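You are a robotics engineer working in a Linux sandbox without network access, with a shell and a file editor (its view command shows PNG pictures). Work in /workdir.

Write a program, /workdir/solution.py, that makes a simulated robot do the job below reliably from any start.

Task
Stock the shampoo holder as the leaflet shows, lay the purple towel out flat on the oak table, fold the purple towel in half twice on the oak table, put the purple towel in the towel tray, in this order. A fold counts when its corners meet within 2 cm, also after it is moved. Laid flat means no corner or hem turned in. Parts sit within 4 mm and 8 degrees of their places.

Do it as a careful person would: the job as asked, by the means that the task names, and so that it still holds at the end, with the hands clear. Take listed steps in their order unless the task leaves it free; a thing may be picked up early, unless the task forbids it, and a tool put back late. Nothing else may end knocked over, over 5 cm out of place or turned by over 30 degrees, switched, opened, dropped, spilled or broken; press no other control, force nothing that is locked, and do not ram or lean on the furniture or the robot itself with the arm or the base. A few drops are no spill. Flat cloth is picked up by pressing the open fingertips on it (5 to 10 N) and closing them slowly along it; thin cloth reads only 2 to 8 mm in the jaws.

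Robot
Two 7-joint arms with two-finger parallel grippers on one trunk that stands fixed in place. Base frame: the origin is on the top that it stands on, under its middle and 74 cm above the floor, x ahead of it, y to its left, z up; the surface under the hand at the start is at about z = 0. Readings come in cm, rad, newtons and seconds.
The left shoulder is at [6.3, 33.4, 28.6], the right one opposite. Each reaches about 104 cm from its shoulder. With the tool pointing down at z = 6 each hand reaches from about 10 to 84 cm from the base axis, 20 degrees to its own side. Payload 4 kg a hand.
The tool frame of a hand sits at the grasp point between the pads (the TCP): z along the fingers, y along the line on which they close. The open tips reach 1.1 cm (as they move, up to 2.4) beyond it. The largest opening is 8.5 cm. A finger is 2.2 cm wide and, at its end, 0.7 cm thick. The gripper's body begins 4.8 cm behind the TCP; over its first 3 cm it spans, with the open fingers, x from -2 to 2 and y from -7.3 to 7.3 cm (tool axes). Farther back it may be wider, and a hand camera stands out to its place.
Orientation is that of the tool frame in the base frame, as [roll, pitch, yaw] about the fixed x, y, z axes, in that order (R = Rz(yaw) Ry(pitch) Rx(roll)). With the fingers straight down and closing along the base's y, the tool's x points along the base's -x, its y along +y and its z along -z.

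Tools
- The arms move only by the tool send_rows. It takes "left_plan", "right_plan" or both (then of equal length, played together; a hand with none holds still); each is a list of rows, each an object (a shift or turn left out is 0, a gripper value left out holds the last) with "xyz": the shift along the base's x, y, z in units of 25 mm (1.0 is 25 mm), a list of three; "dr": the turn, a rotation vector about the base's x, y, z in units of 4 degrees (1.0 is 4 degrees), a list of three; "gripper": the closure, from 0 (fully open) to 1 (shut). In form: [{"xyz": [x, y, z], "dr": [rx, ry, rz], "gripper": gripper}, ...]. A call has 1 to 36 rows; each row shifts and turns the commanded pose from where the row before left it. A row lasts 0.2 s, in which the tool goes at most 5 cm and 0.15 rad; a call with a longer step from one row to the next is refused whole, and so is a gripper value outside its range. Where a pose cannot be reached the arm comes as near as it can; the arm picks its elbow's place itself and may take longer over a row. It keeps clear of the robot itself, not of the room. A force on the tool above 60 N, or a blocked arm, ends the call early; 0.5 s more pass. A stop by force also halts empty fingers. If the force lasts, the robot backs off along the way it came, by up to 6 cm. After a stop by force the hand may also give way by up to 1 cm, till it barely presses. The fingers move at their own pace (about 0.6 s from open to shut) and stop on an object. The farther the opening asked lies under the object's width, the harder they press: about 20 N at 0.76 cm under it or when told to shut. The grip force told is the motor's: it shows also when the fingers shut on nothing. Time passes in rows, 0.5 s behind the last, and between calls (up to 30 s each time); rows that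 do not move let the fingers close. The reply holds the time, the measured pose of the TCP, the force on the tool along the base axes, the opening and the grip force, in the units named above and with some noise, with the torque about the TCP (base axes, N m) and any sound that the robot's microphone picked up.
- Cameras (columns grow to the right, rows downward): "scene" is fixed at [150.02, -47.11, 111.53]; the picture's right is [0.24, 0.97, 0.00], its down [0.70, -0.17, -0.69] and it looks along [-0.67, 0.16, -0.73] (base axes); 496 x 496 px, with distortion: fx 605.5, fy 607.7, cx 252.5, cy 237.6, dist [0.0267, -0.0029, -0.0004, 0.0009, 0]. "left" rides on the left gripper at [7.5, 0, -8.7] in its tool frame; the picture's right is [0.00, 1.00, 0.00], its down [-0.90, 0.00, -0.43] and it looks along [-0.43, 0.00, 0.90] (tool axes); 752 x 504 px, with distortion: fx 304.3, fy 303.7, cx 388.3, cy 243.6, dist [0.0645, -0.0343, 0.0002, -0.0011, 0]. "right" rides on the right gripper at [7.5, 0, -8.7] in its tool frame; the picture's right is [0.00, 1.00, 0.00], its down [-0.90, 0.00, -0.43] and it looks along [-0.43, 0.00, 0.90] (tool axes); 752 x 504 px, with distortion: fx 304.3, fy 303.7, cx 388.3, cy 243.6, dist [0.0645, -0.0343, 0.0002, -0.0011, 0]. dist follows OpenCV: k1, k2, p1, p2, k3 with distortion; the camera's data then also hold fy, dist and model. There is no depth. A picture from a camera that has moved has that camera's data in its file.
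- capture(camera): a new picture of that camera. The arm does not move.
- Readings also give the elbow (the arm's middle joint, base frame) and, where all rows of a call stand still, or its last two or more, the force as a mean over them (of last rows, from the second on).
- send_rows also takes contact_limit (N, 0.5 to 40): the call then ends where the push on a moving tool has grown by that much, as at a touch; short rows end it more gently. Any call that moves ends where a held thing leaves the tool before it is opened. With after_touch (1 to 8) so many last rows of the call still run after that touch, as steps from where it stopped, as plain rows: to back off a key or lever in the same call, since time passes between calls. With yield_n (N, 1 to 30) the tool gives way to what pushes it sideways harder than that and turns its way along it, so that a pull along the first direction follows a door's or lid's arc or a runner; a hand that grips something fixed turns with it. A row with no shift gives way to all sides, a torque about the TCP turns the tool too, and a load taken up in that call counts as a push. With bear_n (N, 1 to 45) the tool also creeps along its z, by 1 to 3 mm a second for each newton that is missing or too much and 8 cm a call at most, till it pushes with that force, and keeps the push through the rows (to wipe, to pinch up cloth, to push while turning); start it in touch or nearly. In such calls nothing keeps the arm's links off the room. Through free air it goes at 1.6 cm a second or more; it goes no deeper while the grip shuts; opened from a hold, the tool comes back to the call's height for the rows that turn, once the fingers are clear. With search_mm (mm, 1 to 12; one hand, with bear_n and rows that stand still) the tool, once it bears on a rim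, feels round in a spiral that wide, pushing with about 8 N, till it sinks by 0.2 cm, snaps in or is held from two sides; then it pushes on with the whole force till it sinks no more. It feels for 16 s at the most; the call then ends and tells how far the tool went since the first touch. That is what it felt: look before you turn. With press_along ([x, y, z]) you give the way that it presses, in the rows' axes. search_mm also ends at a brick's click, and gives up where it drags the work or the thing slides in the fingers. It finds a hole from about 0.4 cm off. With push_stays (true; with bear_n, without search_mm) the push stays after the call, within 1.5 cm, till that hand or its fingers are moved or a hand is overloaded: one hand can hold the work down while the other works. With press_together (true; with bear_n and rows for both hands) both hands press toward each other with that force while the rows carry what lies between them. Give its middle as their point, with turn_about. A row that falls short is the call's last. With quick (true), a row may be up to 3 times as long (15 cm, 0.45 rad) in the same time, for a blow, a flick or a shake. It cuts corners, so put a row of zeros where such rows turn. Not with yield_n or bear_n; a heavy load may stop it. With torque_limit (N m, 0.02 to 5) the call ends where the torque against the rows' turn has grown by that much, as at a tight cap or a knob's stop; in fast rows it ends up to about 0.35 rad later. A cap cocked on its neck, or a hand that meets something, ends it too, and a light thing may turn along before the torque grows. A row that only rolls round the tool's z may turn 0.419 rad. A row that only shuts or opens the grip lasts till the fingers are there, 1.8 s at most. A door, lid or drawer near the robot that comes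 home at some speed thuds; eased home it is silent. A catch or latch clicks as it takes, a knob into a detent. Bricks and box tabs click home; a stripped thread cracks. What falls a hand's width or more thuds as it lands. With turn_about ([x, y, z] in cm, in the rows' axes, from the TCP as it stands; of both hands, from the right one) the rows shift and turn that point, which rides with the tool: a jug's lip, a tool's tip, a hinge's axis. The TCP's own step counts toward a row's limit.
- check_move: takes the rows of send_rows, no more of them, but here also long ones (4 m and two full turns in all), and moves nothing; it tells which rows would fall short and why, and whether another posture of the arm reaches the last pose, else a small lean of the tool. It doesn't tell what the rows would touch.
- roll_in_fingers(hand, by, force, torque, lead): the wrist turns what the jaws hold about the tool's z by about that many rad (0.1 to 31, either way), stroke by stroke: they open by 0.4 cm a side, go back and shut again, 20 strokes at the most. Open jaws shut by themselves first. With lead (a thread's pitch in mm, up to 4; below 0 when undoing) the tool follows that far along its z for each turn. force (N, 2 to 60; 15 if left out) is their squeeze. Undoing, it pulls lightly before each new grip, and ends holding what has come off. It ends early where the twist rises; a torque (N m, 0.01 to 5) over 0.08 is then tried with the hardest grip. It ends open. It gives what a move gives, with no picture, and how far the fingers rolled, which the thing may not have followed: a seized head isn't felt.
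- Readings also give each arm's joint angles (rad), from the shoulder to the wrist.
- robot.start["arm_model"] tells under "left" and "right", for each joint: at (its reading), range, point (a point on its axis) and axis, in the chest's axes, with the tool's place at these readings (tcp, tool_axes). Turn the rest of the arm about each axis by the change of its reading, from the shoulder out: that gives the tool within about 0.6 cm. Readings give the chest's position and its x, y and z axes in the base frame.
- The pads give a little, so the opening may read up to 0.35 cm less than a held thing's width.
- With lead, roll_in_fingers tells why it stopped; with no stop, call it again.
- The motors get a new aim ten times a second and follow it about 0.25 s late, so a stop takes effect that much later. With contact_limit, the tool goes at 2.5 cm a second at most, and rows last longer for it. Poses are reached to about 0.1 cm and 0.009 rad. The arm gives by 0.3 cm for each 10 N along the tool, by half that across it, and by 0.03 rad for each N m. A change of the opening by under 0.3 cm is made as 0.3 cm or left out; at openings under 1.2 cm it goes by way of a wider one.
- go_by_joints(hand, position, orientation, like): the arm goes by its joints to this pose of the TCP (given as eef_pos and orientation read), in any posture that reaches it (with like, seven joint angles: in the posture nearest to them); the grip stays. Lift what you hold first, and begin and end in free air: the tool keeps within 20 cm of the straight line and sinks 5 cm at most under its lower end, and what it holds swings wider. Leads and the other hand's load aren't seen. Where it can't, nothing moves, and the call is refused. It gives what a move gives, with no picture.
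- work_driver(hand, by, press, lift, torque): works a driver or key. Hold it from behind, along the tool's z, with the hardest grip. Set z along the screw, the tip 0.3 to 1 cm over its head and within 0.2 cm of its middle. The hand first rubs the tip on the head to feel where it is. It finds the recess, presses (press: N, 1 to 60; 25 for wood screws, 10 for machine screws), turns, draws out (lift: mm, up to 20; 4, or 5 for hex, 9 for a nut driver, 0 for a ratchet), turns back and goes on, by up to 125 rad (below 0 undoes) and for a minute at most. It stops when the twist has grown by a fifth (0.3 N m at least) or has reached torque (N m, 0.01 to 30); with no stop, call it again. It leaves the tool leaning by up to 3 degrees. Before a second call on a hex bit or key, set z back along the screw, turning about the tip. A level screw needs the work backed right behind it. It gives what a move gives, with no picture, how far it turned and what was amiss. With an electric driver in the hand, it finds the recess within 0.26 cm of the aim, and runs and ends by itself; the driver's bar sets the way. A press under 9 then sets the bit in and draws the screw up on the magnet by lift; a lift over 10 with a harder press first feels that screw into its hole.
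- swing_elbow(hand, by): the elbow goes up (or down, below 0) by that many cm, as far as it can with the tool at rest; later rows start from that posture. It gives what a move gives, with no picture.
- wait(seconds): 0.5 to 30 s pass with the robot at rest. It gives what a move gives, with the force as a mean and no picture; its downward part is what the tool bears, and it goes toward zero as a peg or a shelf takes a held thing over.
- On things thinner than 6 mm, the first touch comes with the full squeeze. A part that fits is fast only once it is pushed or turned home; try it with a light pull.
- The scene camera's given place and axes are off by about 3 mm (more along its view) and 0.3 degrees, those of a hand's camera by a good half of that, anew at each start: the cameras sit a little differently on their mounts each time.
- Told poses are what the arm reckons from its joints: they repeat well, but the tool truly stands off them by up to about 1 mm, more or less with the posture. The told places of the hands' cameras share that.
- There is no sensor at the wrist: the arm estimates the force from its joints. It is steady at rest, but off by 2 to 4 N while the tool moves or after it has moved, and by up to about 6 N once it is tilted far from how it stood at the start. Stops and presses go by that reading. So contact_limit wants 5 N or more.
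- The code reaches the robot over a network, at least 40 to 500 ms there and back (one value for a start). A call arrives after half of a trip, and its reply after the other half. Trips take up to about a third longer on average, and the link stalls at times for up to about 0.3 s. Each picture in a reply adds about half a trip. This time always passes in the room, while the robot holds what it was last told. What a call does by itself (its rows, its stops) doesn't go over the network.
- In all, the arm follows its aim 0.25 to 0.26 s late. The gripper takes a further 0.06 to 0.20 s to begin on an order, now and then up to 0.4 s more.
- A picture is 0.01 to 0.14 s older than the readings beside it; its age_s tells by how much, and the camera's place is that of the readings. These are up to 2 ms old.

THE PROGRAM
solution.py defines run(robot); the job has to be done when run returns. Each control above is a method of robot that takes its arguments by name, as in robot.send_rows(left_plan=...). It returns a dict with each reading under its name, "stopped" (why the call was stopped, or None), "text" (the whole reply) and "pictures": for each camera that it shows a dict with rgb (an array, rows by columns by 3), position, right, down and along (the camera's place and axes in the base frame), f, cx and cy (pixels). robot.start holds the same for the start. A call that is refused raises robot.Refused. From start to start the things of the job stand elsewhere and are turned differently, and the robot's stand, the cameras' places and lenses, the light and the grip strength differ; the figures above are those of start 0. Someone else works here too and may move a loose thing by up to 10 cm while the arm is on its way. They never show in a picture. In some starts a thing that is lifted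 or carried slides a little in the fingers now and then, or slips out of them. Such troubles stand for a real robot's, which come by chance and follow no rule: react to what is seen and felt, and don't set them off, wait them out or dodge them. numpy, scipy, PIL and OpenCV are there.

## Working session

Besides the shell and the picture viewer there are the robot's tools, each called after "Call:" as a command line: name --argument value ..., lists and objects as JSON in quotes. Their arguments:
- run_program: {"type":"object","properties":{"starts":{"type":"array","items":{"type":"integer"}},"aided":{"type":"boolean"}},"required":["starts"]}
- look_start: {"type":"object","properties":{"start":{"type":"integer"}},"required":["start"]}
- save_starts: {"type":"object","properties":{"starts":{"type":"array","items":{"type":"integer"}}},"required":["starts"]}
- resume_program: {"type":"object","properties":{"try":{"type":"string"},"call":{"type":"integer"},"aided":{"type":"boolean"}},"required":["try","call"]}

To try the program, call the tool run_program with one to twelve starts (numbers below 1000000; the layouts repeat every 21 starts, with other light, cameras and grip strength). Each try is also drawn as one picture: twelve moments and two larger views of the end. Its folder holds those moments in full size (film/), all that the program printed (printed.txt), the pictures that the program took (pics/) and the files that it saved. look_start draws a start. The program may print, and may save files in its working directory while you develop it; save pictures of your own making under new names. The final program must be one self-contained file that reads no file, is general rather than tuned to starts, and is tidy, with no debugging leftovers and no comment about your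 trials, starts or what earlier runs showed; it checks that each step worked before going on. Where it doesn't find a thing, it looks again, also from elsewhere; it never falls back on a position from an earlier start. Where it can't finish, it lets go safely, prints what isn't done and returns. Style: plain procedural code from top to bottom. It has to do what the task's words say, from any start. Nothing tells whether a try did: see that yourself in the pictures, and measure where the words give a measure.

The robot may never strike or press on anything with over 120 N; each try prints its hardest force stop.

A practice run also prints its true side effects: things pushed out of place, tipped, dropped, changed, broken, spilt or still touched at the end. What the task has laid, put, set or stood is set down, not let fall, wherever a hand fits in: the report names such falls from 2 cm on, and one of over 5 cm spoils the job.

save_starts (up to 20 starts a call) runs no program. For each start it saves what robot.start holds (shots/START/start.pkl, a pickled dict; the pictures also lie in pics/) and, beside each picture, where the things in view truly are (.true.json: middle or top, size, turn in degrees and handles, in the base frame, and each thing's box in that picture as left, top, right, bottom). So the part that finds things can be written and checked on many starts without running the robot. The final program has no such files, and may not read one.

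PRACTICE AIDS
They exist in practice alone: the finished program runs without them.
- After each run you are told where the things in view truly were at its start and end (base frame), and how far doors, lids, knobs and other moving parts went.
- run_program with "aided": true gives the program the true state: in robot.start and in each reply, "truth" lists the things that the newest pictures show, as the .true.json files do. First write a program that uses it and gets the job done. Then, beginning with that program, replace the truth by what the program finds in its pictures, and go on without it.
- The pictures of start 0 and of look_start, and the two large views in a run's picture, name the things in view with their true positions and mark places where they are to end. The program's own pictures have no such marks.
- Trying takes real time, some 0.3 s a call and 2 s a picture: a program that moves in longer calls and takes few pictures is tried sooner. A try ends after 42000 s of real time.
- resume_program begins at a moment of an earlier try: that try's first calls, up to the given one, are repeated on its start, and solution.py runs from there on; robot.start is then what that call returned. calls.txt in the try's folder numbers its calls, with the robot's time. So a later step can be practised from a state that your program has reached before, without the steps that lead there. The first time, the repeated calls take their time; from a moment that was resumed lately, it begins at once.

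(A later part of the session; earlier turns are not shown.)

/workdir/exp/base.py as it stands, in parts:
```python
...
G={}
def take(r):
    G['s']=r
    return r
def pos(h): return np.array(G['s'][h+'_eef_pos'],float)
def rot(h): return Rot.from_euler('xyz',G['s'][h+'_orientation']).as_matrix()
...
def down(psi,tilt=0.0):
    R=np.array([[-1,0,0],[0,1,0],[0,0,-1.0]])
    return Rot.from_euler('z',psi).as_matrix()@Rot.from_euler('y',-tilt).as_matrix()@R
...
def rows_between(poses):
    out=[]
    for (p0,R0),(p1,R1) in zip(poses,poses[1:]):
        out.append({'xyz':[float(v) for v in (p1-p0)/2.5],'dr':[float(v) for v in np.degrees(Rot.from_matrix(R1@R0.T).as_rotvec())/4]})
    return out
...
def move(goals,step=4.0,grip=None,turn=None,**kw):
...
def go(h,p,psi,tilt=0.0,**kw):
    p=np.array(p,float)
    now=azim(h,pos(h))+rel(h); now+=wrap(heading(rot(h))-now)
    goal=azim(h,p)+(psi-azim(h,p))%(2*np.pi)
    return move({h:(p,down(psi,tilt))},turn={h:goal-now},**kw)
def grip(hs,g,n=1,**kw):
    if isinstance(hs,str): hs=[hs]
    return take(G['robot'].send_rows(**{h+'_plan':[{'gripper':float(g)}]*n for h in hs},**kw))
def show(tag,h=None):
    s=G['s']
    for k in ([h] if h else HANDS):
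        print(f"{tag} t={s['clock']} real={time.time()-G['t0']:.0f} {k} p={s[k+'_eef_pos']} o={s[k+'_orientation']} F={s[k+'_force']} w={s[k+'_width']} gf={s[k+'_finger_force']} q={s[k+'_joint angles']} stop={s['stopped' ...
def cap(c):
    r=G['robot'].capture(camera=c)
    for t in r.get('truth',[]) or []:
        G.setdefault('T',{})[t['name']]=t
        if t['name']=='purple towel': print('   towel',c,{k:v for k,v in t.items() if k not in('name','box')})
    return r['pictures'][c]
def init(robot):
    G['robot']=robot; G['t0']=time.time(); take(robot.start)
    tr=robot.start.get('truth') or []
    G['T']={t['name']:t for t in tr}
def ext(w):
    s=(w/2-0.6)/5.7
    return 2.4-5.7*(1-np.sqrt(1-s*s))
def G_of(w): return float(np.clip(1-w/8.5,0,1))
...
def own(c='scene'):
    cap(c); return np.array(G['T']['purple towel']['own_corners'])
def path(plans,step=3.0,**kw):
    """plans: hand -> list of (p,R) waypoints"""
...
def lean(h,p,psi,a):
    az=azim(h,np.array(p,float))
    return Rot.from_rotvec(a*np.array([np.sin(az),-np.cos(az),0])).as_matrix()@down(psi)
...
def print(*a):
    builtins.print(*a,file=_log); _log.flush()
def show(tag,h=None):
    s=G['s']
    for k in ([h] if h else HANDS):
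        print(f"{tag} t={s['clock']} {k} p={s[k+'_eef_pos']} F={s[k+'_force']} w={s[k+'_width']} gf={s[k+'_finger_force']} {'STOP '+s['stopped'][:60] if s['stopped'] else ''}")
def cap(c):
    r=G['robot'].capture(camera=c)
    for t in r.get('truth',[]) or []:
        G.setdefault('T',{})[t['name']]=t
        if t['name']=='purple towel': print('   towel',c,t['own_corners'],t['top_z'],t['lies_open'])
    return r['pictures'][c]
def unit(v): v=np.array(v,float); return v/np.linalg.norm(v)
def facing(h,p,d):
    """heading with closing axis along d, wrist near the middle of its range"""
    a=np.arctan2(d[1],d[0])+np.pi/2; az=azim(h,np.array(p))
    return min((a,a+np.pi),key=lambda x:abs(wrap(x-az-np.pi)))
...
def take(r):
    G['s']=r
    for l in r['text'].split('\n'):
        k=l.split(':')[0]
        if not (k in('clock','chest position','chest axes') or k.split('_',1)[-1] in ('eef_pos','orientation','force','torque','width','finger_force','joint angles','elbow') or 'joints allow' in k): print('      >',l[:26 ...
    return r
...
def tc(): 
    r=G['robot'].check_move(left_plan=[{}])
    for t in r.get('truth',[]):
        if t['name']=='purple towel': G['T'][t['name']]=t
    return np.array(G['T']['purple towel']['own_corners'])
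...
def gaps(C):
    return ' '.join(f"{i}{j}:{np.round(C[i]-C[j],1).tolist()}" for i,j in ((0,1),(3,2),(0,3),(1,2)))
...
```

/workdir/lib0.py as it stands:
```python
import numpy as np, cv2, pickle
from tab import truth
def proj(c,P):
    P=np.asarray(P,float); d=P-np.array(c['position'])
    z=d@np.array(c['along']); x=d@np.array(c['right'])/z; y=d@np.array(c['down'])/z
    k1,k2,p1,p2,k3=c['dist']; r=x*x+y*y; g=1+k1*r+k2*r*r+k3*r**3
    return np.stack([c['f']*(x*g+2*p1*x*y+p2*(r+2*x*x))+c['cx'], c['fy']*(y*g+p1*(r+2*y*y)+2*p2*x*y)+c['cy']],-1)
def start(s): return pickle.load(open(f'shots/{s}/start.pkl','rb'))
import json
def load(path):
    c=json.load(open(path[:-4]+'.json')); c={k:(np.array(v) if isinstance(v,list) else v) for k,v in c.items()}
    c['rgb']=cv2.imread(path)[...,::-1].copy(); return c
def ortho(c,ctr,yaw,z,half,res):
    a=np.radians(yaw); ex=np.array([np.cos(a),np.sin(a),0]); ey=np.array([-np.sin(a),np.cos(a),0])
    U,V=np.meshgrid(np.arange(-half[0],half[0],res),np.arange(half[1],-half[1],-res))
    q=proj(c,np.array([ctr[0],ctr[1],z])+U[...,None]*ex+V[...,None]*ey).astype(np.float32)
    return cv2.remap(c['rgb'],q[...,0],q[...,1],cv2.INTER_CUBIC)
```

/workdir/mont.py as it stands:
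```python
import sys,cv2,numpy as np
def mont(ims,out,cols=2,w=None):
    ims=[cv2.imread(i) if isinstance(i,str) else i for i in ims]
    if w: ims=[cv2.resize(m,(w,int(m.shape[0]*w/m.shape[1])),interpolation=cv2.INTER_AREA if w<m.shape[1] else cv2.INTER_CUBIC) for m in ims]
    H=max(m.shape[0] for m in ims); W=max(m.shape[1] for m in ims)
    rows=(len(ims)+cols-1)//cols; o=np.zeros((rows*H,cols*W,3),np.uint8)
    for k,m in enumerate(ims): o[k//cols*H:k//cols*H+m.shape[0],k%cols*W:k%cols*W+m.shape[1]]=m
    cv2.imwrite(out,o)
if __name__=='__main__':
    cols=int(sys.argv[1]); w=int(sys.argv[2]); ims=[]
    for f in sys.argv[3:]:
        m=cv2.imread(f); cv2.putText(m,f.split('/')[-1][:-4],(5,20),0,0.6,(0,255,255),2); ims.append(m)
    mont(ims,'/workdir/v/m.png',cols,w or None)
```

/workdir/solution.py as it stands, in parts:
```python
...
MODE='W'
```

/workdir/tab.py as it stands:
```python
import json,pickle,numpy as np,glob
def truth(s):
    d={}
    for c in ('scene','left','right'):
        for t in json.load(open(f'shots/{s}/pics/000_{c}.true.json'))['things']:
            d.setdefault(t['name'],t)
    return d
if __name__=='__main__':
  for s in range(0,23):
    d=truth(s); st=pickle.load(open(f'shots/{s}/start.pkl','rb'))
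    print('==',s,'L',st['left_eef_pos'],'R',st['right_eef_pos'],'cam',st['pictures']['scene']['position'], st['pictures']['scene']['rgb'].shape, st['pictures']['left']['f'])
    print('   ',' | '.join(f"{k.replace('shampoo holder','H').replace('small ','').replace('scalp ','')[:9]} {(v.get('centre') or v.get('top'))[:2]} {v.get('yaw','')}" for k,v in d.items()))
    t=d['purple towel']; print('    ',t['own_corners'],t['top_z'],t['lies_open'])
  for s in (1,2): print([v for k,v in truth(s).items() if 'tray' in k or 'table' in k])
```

View /workdir/v/m.png

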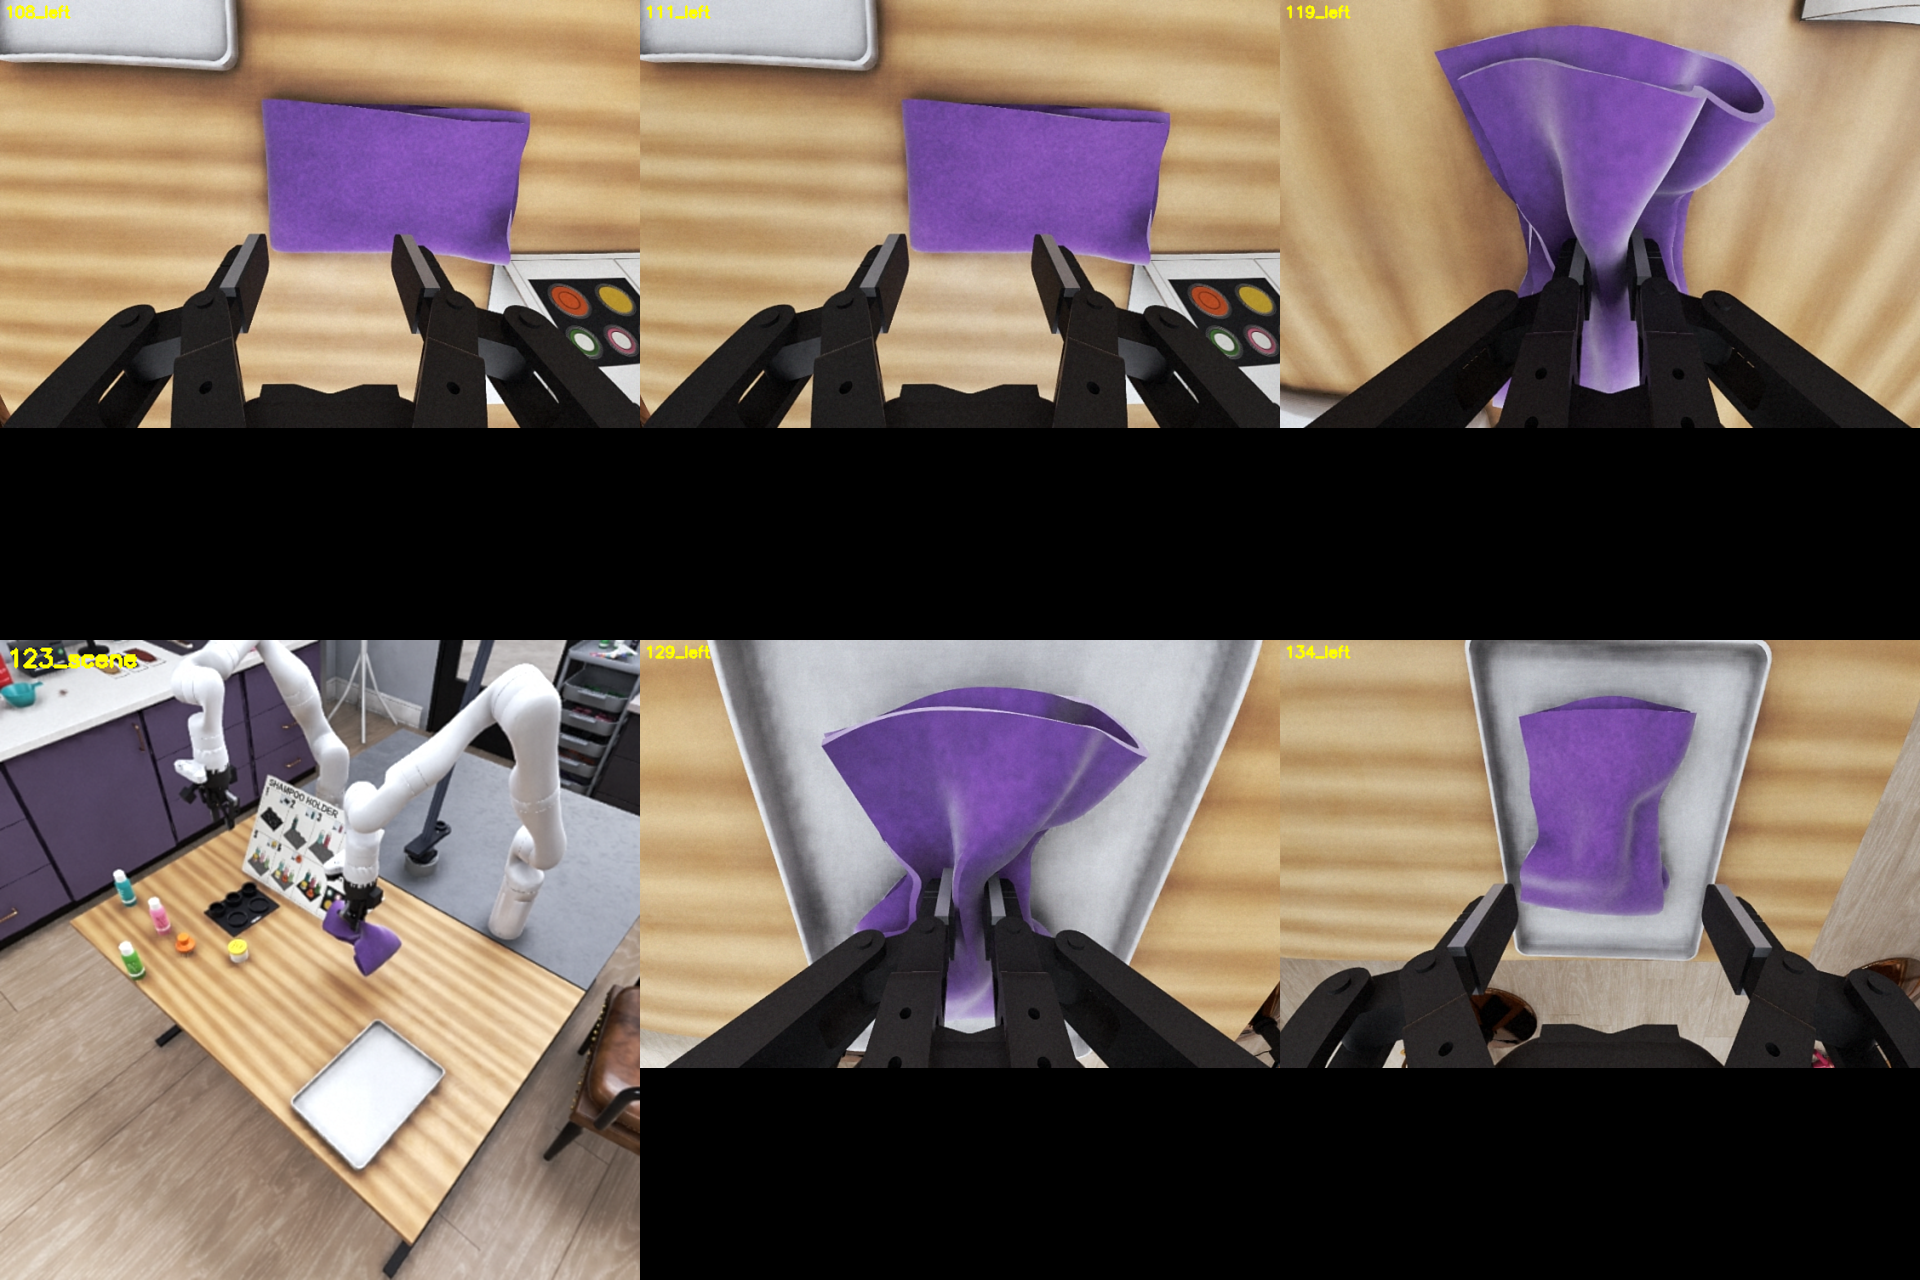

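```bash
cd /workdir && cat >> exp/base.py <<'EOF'
def clamp(h,e,d,w=6.0,out=1.0,zo=0.0,r0=0.25,r1=0.4,n=6,psi=None,anchor=1.0):
    robot=G['robot']; d=np.array([d[0],d[1],0.]); e=np.array([e[0],e[1],0.]); inner=e+d*(w*np.cos(r0)-out)
    if psi is None: psi=facing(h,e,d)
    def at(ww,z):
        r=r1+(r0-r1)*ww/w; ww=max(ww,0.8)
        R=Rot.from_rotvec(-r*np.cross([0,0,1],d)).as_matrix()@down(psi)
        mid=inner-d*(ww/2*np.cos(r)+(1-anchor)*(w-ww)/2)+np.array([0,0,z+(ww/2+0.7)*np.sin(r)])
        return mid-R[:,2]*ext(ww),R
    go(h,at(w,6)[0],psi,grip=G_of(w)); move({h:at(w,2.5)})
    ps=[(pos(h),rot(h))]+[at(w,z) for z in (1.5,0.7,zo,zo)]
    take(robot.send_rows(**{h+'_plan':rows_between(ps)})); show('press',h)
    ws=list(np.linspace(w,0,n+1)[1:])+[0]
    rows=rows_between([ps[-1]]+[at(x,zo) for x in ws])
    for r,x in zip(rows,ws): r['gripper']=G_of(x)
    take(robot.send_rows(**{h+'_plan':rows})); show('shut',h)
    return psi
EOF
cat > exp/e10.py <<'EOF'
def run(robot):
    init(robot); C=tc(); mode=MODE
    take(robot.wait(seconds=0.5))
    go('right',[50,-30,30],np.pi)
    print(mode)
    e,d=np.array([46.5,1.6]),unit([0,1])
    psi=clamp('left',e,d,w=mode[0],out=1.0,zo=mode[1],r0=mode[2],r1=mode[3]); cap('left'); print(gaps(tc()))
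    P=pos('left')
    path({'left':[(P+[*(d*2),5],down(psi)),(P+[*(d*9),16],None),(P+[*(d*14),22],None)]},step=2); show('hang','left'); print(gaps(tc())); cap('scene')
    go('left',[60,35.2,26],psi+np.pi/2,step=2); print(gaps(tc()))
    R=lean('left',[80,35,0],psi+np.pi/2,0.3)
    path({'left':[([58,35.2,22],None),([61,35.2,18],None),([72,35.2,10],R),([77,35.2,4.8],None)]},step=1.5); show('laid','left'); print(gaps(tc())); cap('left')
    grip('left',G_of(6)); print(gaps(tc()))
    path({'left':[(pos('left')+[-3,0,10],None)]}); C=own(); print(gaps(C)); cap('left')
EOF
cat exp/base.py exp/e10.py | sed 's/MODE/(6,0.0,0.25,0.4)/' > solution.py
```

```text
(no output)
```

Call:
resume_program --try "010_start10" --call 84 --aided true

```text
start 10: the program ran to its end; ended at 180 s after 22 calls; force stops 0; side effects: none; picture: runs/016_start10/film.png
truly, at the start (base frame, cm): shampoo holder middle [50.8, -27.5, 1.5], turned 178.0 degrees; small shampoo bottle middle [71.0, -54.4, 5.8], turned 102.0 degrees; small rinse bottle middle [71.0, -37.8, 5.8], turned -63.0 degrees; scalp tonic bottle middle [85.0, -29.6, 5.8], turned -78.0 degrees; small mask tub middle [63.1, -14.8, 2.1], turned -160.0 degrees; scalp brush middle [70.9, -27.8, 2.4], turned -139.0 degrees; purple towel middle [64.5, 3.7, 2.1], its own corners [[68.3, 3.8, 0.3], [71.1, -4.7, 3.2], [68.5, -5.1, 4.4], [47.8, 8.6, 0.7]], 29% lying open; oak table top [49.8, -1.0, 0.0], turned 90.0 degrees; towel tray top [68.0, 35.5, 0.5], turned 90.0 degrees
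truly, at the end (base frame, cm): shampoo holder middle [50.8, -27.5, 1.5], turned 178.0 degrees; small shampoo bottle middle [71.0, -54.4, 5.8], turned 102.0 degrees; small rinse bottle middle [71.0, -37.8, 5.8], turned -63.0 degrees; scalp tonic bottle middle [85.0, -29.6, 5.8], turned -78.0 degrees; small mask tub middle [63.1, -14.8, 2.1], turned -160.0 degrees; scalp brush middle [70.9, -27.8, 2.4], turned -139.0 degrees; purple towel middle [69.9, 34.7, 1.7], its own corners [[82.0, 40.2, 0.7], [81.4, 39.2, 2.5], [77.7, 41.6, 0.8], [80.0, 40.0, 0.8]], 27% lying open; oak table top [49.8, -1.0, 0.0], turned 90.0 degrees; towel tray top [69.6, 35.2, 0.5], turned 88.0 degrees; towel tray middle [69.6, 35.2, 1.1], turned 88.0 degrees; shampoo holder leaflet middle [29.1, -20.1, 13.3], turned 91.0 degrees
```

```bash
cd /workdir && d=$(ls -d runs/* | tail -1); cat $d/log.txt; python3 mont.py 3 500 $(ls $d/pics/*.png | tail -5)
```

```text
(6, 0.0, 0.25, 0.4)
press t=162.4 left p=[46.49, 3.01, 2.69] F=[0.0, -1.0, 1.2] w=6.04 gf=1.0 
shut t=164.4 left p=[46.65, 4.72, 3.15] F=[0.8, -2.3, 8.8] w=0.88 gf=34.7 
   towel left [[50.0, 2.3, 1.6], [50.2, 5.2, 5.6], [50.4, 3.4, 1.8], [50.3, 3.8, 2.2]] 5.6 0.23
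01:[-0.2, -2.9, -4.0] 32:[-0.1, 0.4, 0.4] 03:[-0.3, -1.5, -0.6] 12:[-0.2, 1.8, 3.8]
hang t=167.9 left p=[46.46, 19.06, 24.6] F=[1.2, -1.1, -0.3] w=0.76 gf=30.3 
01:[-0.9, -4.6, -2.6] 32:[-0.8, 0.3, 0.9] 03:[-0.4, -1.8, -0.2] 12:[-0.3, 3.1, 3.3]
   towel scene [[49.5, 15.9, 23.5], [50.4, 20.5, 26.1], [50.7, 17.4, 22.8], [49.9, 17.7, 23.7]] 26.1 0.08
01:[4.6, -0.2, -2.6] 32:[-0.5, -0.5, 1.1] 03:[1.6, -0.1, -0.1] 12:[-3.5, -0.4, 3.6]
laid t=176.3 left p=[76.91, 35.14, 4.97] F=[-2.9, -1.1, 2.4] w=0.72 gf=28.9 
01:[5.0, -0.1, -1.4] 32:[0.8, -2.5, 3.4] 03:[1.3, -0.2, 0.3] 12:[-2.9, -2.6, 5.1]
   towel left [[79.9, 38.9, 4.5], [74.8, 39.0, 5.9], [77.7, 41.6, 0.8], [78.5, 39.1, 4.2]] 6.6 0.24
01:[2.4, 1.0, -1.6] 32:[2.3, -1.7, 0.4] 03:[1.5, -0.3, 2.5] 12:[1.4, -3.0, 4.5]
   towel scene [[82.0, 40.2, 0.7], [81.4, 39.2, 2.5], [77.7, 41.6, 0.8], [80.0, 40.0, 0.8]] 4.6 0.27
01:[0.6, 1.0, -1.8] 32:[2.3, -1.6, 0.0] 03:[2.0, 0.2, -0.1] 12:[3.7, -2.4, 1.7]
   towel left [[82.0, 40.2, 0.7], [81.4, 39.2, 2.5], [77.7, 41.6, 0.8], [80.0, 40.0, 0.8]] 4.6 0.27
```

View /workdir/v/m.png

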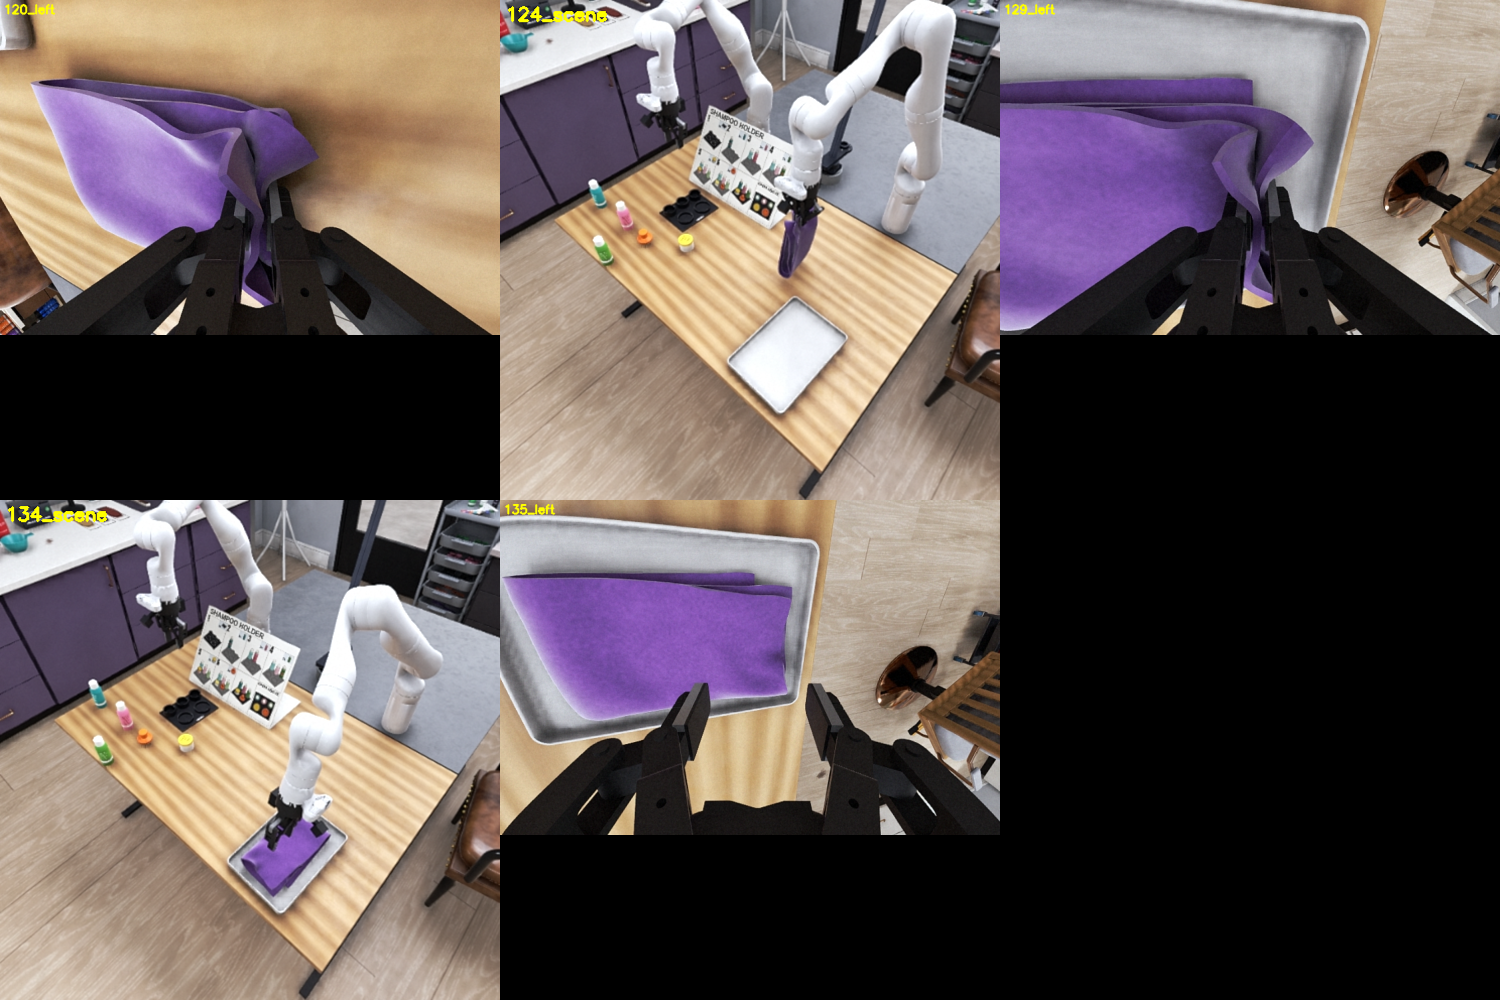

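```bash
cd /workdir && cat exp/base.py exp/e10.py | sed 's/MODE/(7.5,-0.35,0.12,0.25)/' > solution.py
cat > exp/e11.py <<'EOF'
def run(robot):
    init(robot); C=tc(); mode=MODE
    take(robot.wait(seconds=0.5))
    go('right',[50,-30,30],np.pi)
    print(mode)
    e,d=np.array([51.6,mode[4]]),unit([-1,0])
    psi=clamp('left',e,d,w=mode[0],out=0.7,zo=mode[1],r0=mode[2],r1=mode[3]); cap('left'); print(gaps(tc()))
    P=pos('left')
    path({'left':[(P+[0,0,14],down(psi))]},step=2); show('hang','left'); print(gaps(tc())); cap('scene')
    X=69.6-12.5+mode[4]-1.5
    go('left',[X,35.2,18],psi-np.pi/2,step=2); print(gaps(tc()))
    path({'left':[([X,38,14],None),([X,37,9],None),([X,33.5,4.8],None)]},step=1.5); show('laid','left'); print(gaps(tc())); cap('left')
    grip('left',G_of(7.5)); print(gaps(tc()))
    path({'left':[(pos('left')+[0,0,10],None)]}); C=own(); print(gaps(C)); cap('left')
EOF
```

```text
(no output)
```

Call:
resume_program --try "010_start10" --call 84 --aided true

```text
start 10: the program ran to its end; ended at 180 s after 22 calls; force stops 0; side effects: none; picture: runs/017_start10/film.png
truly, at the start (base frame, cm): shampoo holder middle [50.8, -27.5, 1.5], turned 178.0 degrees; small shampoo bottle middle [71.0, -54.4, 5.8], turned 102.0 degrees; small rinse bottle middle [71.0, -37.8, 5.8], turned -63.0 degrees; scalp tonic bottle middle [85.0, -29.6, 5.8], turned -78.0 degrees; small mask tub middle [63.1, -14.8, 2.1], turned -160.0 degrees; scalp brush middle [70.9, -27.8, 2.4], turned -139.0 degrees; purple towel middle [64.5, 3.7, 2.1], its own corners [[68.3, 3.8, 0.3], [71.1, -4.7, 3.2], [68.5, -5.1, 4.4], [47.8, 8.6, 0.7]], 29% lying open; oak table top [49.8, -1.0, 0.0], turned 90.0 degrees; towel tray top [68.0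, 35.5, 0.5], turned 90.0 degrees
truly, at the end (base frame, cm): shampoo holder middle [50.8, -27.5, 1.5], turned 178.0 degrees; small shampoo bottle middle [71.0, -54.4, 5.8], turned 102.0 degrees; small rinse bottle middle [71.0, -37.8, 5.8], turned -63.0 degrees; scalp tonic bottle middle [85.0, -29.6, 5.8], turned -78.0 degrees; small mask tub middle [63.1, -14.8, 2.1], turned -160.0 degrees; scalp brush middle [70.9, -27.8, 2.4], turned -139.0 degrees; purple towel middle [72.3, 34.4, 1.9], its own corners [[83.7, 40.2, 1.3], [82.6, 39.4, 3.0], [81.8, 40.6, 0.7], [82.3, 39.5, 1.3]], 25% lying open; oak table top [49.8, -1.0, 0.0], turned 90.0 degrees; towel tray top [69.6, 35.2, 0.5], turned 88.0 degrees; towel tray middle [69.6, 35.2, 1.1], turned 88.0 degrees; shampoo holder leaflet middle [29.1, -20.1, 13.3], turned 91.0 degrees
```

```bash
cd /workdir && cat exp/base.py exp/e11.py | sed 's/MODE/(8.3,-0.35,0.12,0.25,9.0)/' > solution.py
```

```text
(no output)
```

Call:
resume_program --try "010_start10" --call 84 --aided true

```text
start 10: the program ran to its end; ended at 183 s after 22 calls; force stops 0; side effects: none; picture: runs/018_start10/film.png
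truly, at the start (base frame, cm): shampoo holder middle [50.8, -27.5, 1.5], turned 178.0 degrees; small shampoo bottle middle [71.0, -54.4, 5.8], turned 102.0 degrees; small rinse bottle middle [71.0, -37.8, 5.8], turned -63.0 degrees; scalp tonic bottle middle [85.0, -29.6, 5.8], turned -78.0 degrees; small mask tub middle [63.1, -14.8, 2.1], turned -160.0 degrees; scalp brush middle [70.9, -27.8, 2.4], turned -139.0 degrees; purple towel middle [64.5, 3.7, 2.1], its own corners [[68.3, 3.8, 0.3], [71.1, -4.7, 3.2], [68.5, -5.1, 4.4], [47.8, 8.6, 0.7]], 29% lying open; oak table top [49.8, -1.0, 0.0], turned 90.0 degrees; towel tray top [68.0, 35.5, 0.5], turned 90.0 degrees
truly, at the end (base frame, cm): shampoo holder middle [50.8, -27.5, 1.5], turned 178.0 degrees; small shampoo bottle middle [71.0, -54.4, 5.8], turned 102.0 degrees; small rinse bottle middle [71.0, -37.8, 5.8], turned -63.0 degrees; scalp tonic bottle middle [85.0, -29.6, 5.8], turned -78.0 degrees; small mask tub middle [63.1, -14.8, 2.1], turned -160.0 degrees; scalp brush middle [70.9, -27.8, 2.4], turned -139.0 degrees; purple towel middle [65.8, 35.7, 2.8], its own corners [[58.5, 29.6, 0.8], [58.4, 30.1, 3.1], [60.4, 30.3, 0.7], [59.6, 30.6, 1.5]], 18% lying open; oak table top [49.8, -1.0, 0.0], turned 90.0 degrees; towel tray top [69.6, 35.2, 0.5], turned 88.0 degrees; towel tray middle [69.6, 35.2, 1.1], turned 88.0 degrees; shampoo holder leaflet middle [29.1, -20.1, 13.3], turned 91.0 degrees
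```

```bash
cd /workdir && f=""; for d in $(ls -d runs/* | tail -2); do grep -v towel $d/log.txt; f="$f $(ls $d/pics/*left.png | tail -3)"; done; python3 mont.py 3 500 $f
```

```text
(7.5, -0.35, 0.12, 0.25)
press t=161.8 left p=[46.53, 4.15, 2.0] F=[-1.4, -1.3, 8.4] w=7.64 gf=2.9 
shut t=164.3 left p=[46.72, 6.91, 3.07] F=[-0.6, -0.8, 14.0] w=1.6 gf=37.3 
01:[0.8, -2.5, -5.1] 32:[-0.7, 0.1, 0.8] 03:[0.7, -0.8, 0.4] 12:[-0.8, 1.8, 6.3]
hang t=167.9 left p=[46.49, 21.17, 24.34] F=[1.2, -1.1, -0.6] w=1.36 gf=28.2 
01:[0.8, -3.7, -4.1] 32:[-1.1, -0.3, 0.9] 03:[0.7, -0.5, 0.9] 12:[-1.2, 2.9, 5.9]
01:[2.7, 1.2, -4.2] 32:[0.1, -1.0, 0.8] 03:[0.1, 0.9, 0.9] 12:[-2.5, -1.3, 5.9]
laid t=176.3 left p=[76.95, 35.2, 4.99] F=[-2.6, -1.7, 2.8] w=1.28 gf=24.3 
01:[3.3, 0.8, -3.4] 32:[-0.4, -0.8, 1.3] 03:[0.0, 0.8, 0.9] 12:[-3.7, -0.8, 5.6]
01:[6.0, 0.1, 0.4] 32:[-0.9, -1.0, 3.2] 03:[0.1, 0.4, 1.9] 12:[-6.8, -0.7, 4.7]
01:[1.1, 0.8, -1.7] 32:[0.5, -1.1, 0.6] 03:[1.4, 0.7, 0.0] 12:[0.8, -1.2, 2.3]
(8.3, -0.35, 0.12, 0.25, 9.0)
press t=163.7 left p=[48.3, 8.92, 1.84] F=[-0.5, 0.6, 8.8] w=8.44 gf=4.0 
shut t=166.2 left p=[45.3, 8.79, 3.05] F=[2.0, -0.1, 14.4] w=1.6 gf=37.2 
01:[1.4, -0.4, -3.4] 32:[-0.9, -0.9, 1.0] 03:[1.4, -1.2, 0.0] 12:[-0.9, -1.7, 4.4]
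hang t=168.4 left p=[44.92, 9.0, 16.27] F=[1.2, -0.7, -1.1] w=1.44 gf=30.9 
01:[2.2, -0.8, -3.3] 32:[-0.3, 0.6, 1.6] 03:[1.1, -1.4, 0.1] 12:[-1.4, 0.0, 5.0]
01:[-0.1, -1.4, -1.9] 32:[-1.5, 1.4, 0.4] 03:[0.1, -1.3, 1.3] 12:[-1.3, 1.5, 3.6]
laid t=179.0 left p=[64.71, 33.83, 5.3] F=[-0.2, 3.9, 8.2] w=1.08 gf=39.6 
01:[-0.1, -1.3, -1.8] 32:[-0.5, 0.8, 0.1] 03:[0.1, -1.3, 1.3] 12:[-0.3, 0.8, 3.2]
01:[0.1, -0.6, -2.2] 32:[-0.9, 0.3, 1.0] 03:[-1.1, -1.1, -0.6] 12:[-2.1, -0.2, 2.6]
01:[0.1, -0.5, -2.3] 32:[-0.8, 0.3, 0.8] 03:[-1.1, -1.0, -0.7] 12:[-2.0, -0.2, 2.4]
```

View /workdir/v/m.png

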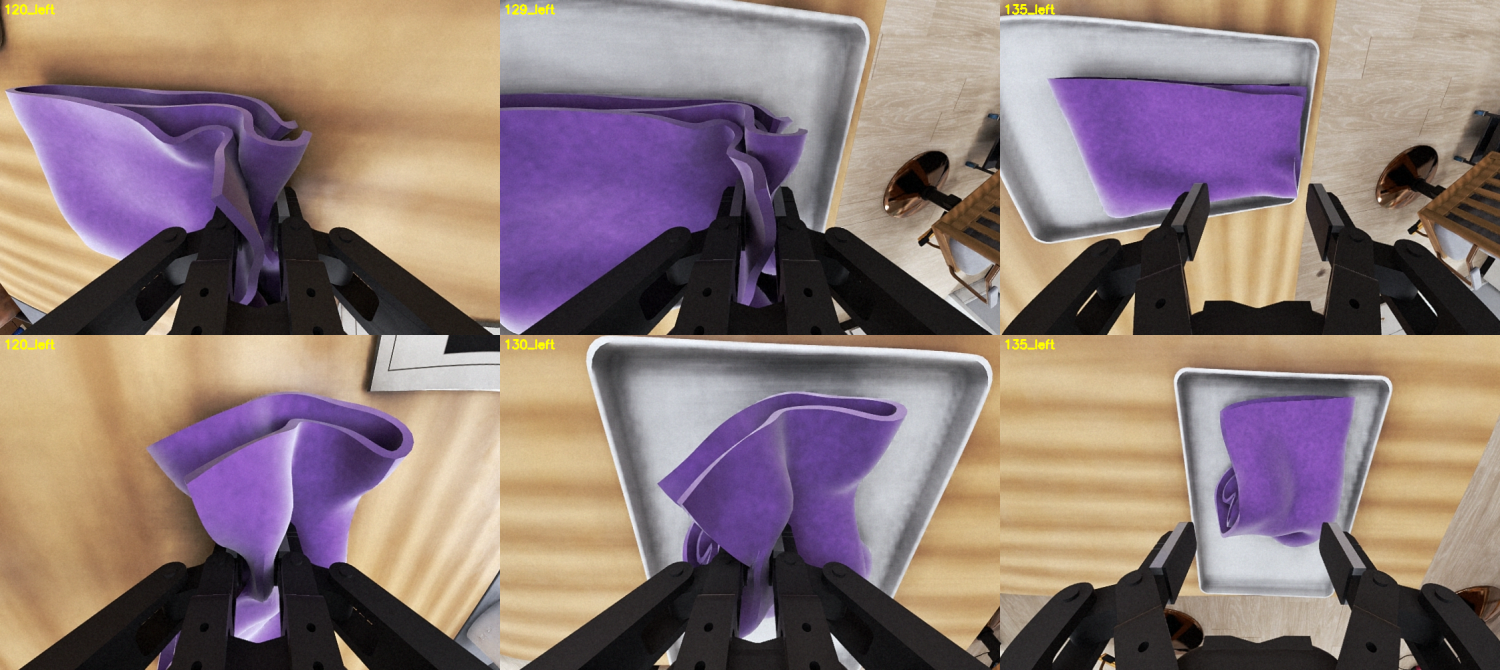

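```bash
cd /workdir && cat > maps.py <<'EOF'
import numpy as np,cv2
from tab import truth
from mont import mont
def layout(s):
    d=truth(s)
    if s+21<40:
        for k,v in truth(s+21).items(): d.setdefault(k,v)
    return d
def box(c,yaw,a,b):
    t=np.radians(yaw); e=np.array([np.cos(t),np.sin(t)]); f=np.array([-e[1],e[0]])
    return np.array([np.array(c[:2])+i*a/2*e+j*b/2*f for i,j in((1,1),(1,-1),(-1,-1),(-1,1))])
if __name__=='__main__':
  ims=[]
  for s in range(21):
    d=layout(s); im=np.full((340,290,3),255,np.uint8)
    P=lambda p:np.round(np.stack([(np.array(p)[...,0]+42)*2,(82-np.array(p)[...,1])*2-0],-1)).astype(np.int32)
    for k,v in d.items():
        c=v.get('centre') or v.get('top')
        if k=='oak table': cv2.polylines(im,[P(box(c,v['yaw'],119,73.5))],1,(0,120,200))
        elif 'tray' in k: cv2.polylines(im,[P(box(c,v['yaw'],20,29))],1,(90,90,90))
        elif 'leaflet' in k: cv2.polylines(im,[P(box(c,v['yaw'],42,19.3))],1,(200,0,0))
        elif 'holder' in k: cv2.fillPoly(im,[P(box(c,v['yaw'],17.6,14))],(0,0,0))
        elif 'towel' in k:
            cv2.polylines(im,[P(v['own_corners'])],1,(200,0,200)); cv2.circle(im,tuple(P(c).tolist()),20,(200,0,200))
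        else: cv2.circle(im,tuple(P(c).tolist()),5,(0,150,0),-1)
    for p in((6,33),(6,-33),(0,0)): cv2.circle(im,tuple(P(p).tolist()),10,(0,0,255),-1)
    for p in((6,33),(6,-33)): cv2.circle(im,tuple(P(p).tolist()),140,(180,180,255),1)
    cv2.putText(im,str(s),(5,20),0,0.7,(0,0,0),2); ims.append(im)
  mont(ims,'v/m.png',7)
EOF
python3 maps.py; python3 -c "
from lib0 import *
a=start(0)['arm_model']; import pprint; pprint.pprint(a['right'],width=200,compact=True)
print({k:v for k,v in start(0)['pictures']['left'].items() if k!='rgb'})"
```

```text
{'at': [-0.35657, 0.42691, 0.40439, 1.41616, -0.16895, 1.33151, -2.3733],
 'axis': [[0.0, 0.0, 1.0], [0.3491, 0.9371, 0.0], [-0.388, 0.1445, -0.9102], [0.6565, 0.7365, -0.1629], [-0.699, 0.6752, 0.2359], [0.6948, 0.7192, 0.0004], [-0.0011, 0.0005, 1.0]],
 'point': [[6.0, -33.0, -12.83], [5.81, -33.5, 0.0], [13.75, -37.14, 19.15], [22.33, -39.71, 38.2], [37.32, -53.32, 33.18], [44.74, -60.45, 30.68], [44.77, -60.45, 13.94]],
 'range': [[-3.05433, 3.05433], [-2.19911, 2.19911], [-3.05433, 3.05433], [0.03491, 2.53073], [-3.05433, 3.05433], [-2.04204, 2.04204], [-3.05433, 3.05433]],
 'slides': [False, False, False, False, False, False, False],
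 'tcp': [44.78, -60.46, -0.27],
 'tool_axes': [[-1.0, -0.0002, -0.0011], [-0.0002, 1.0, -0.0004], [0.0011, -0.0005, -1.0]]}
{'position': array([46.4 , -7.09, 40.95]), 'right': array([ 7.0e-04,  1.0e+00, -1.1e-03]), 'down': array([ 9.022e-01, -2.000e-04,  4.315e-01]), 'along': array([ 0.4315, -0.0013, -0.9022]), 'f': 304.3, 'cx': 388.3, 'cy': 243.6, 'fy': 303.7, 'dist': array([ 0.0645, -0.0343,  0.0002, -0.0011,  0.    ]), 'model': 'radial', 'age_s': 0.022}
```

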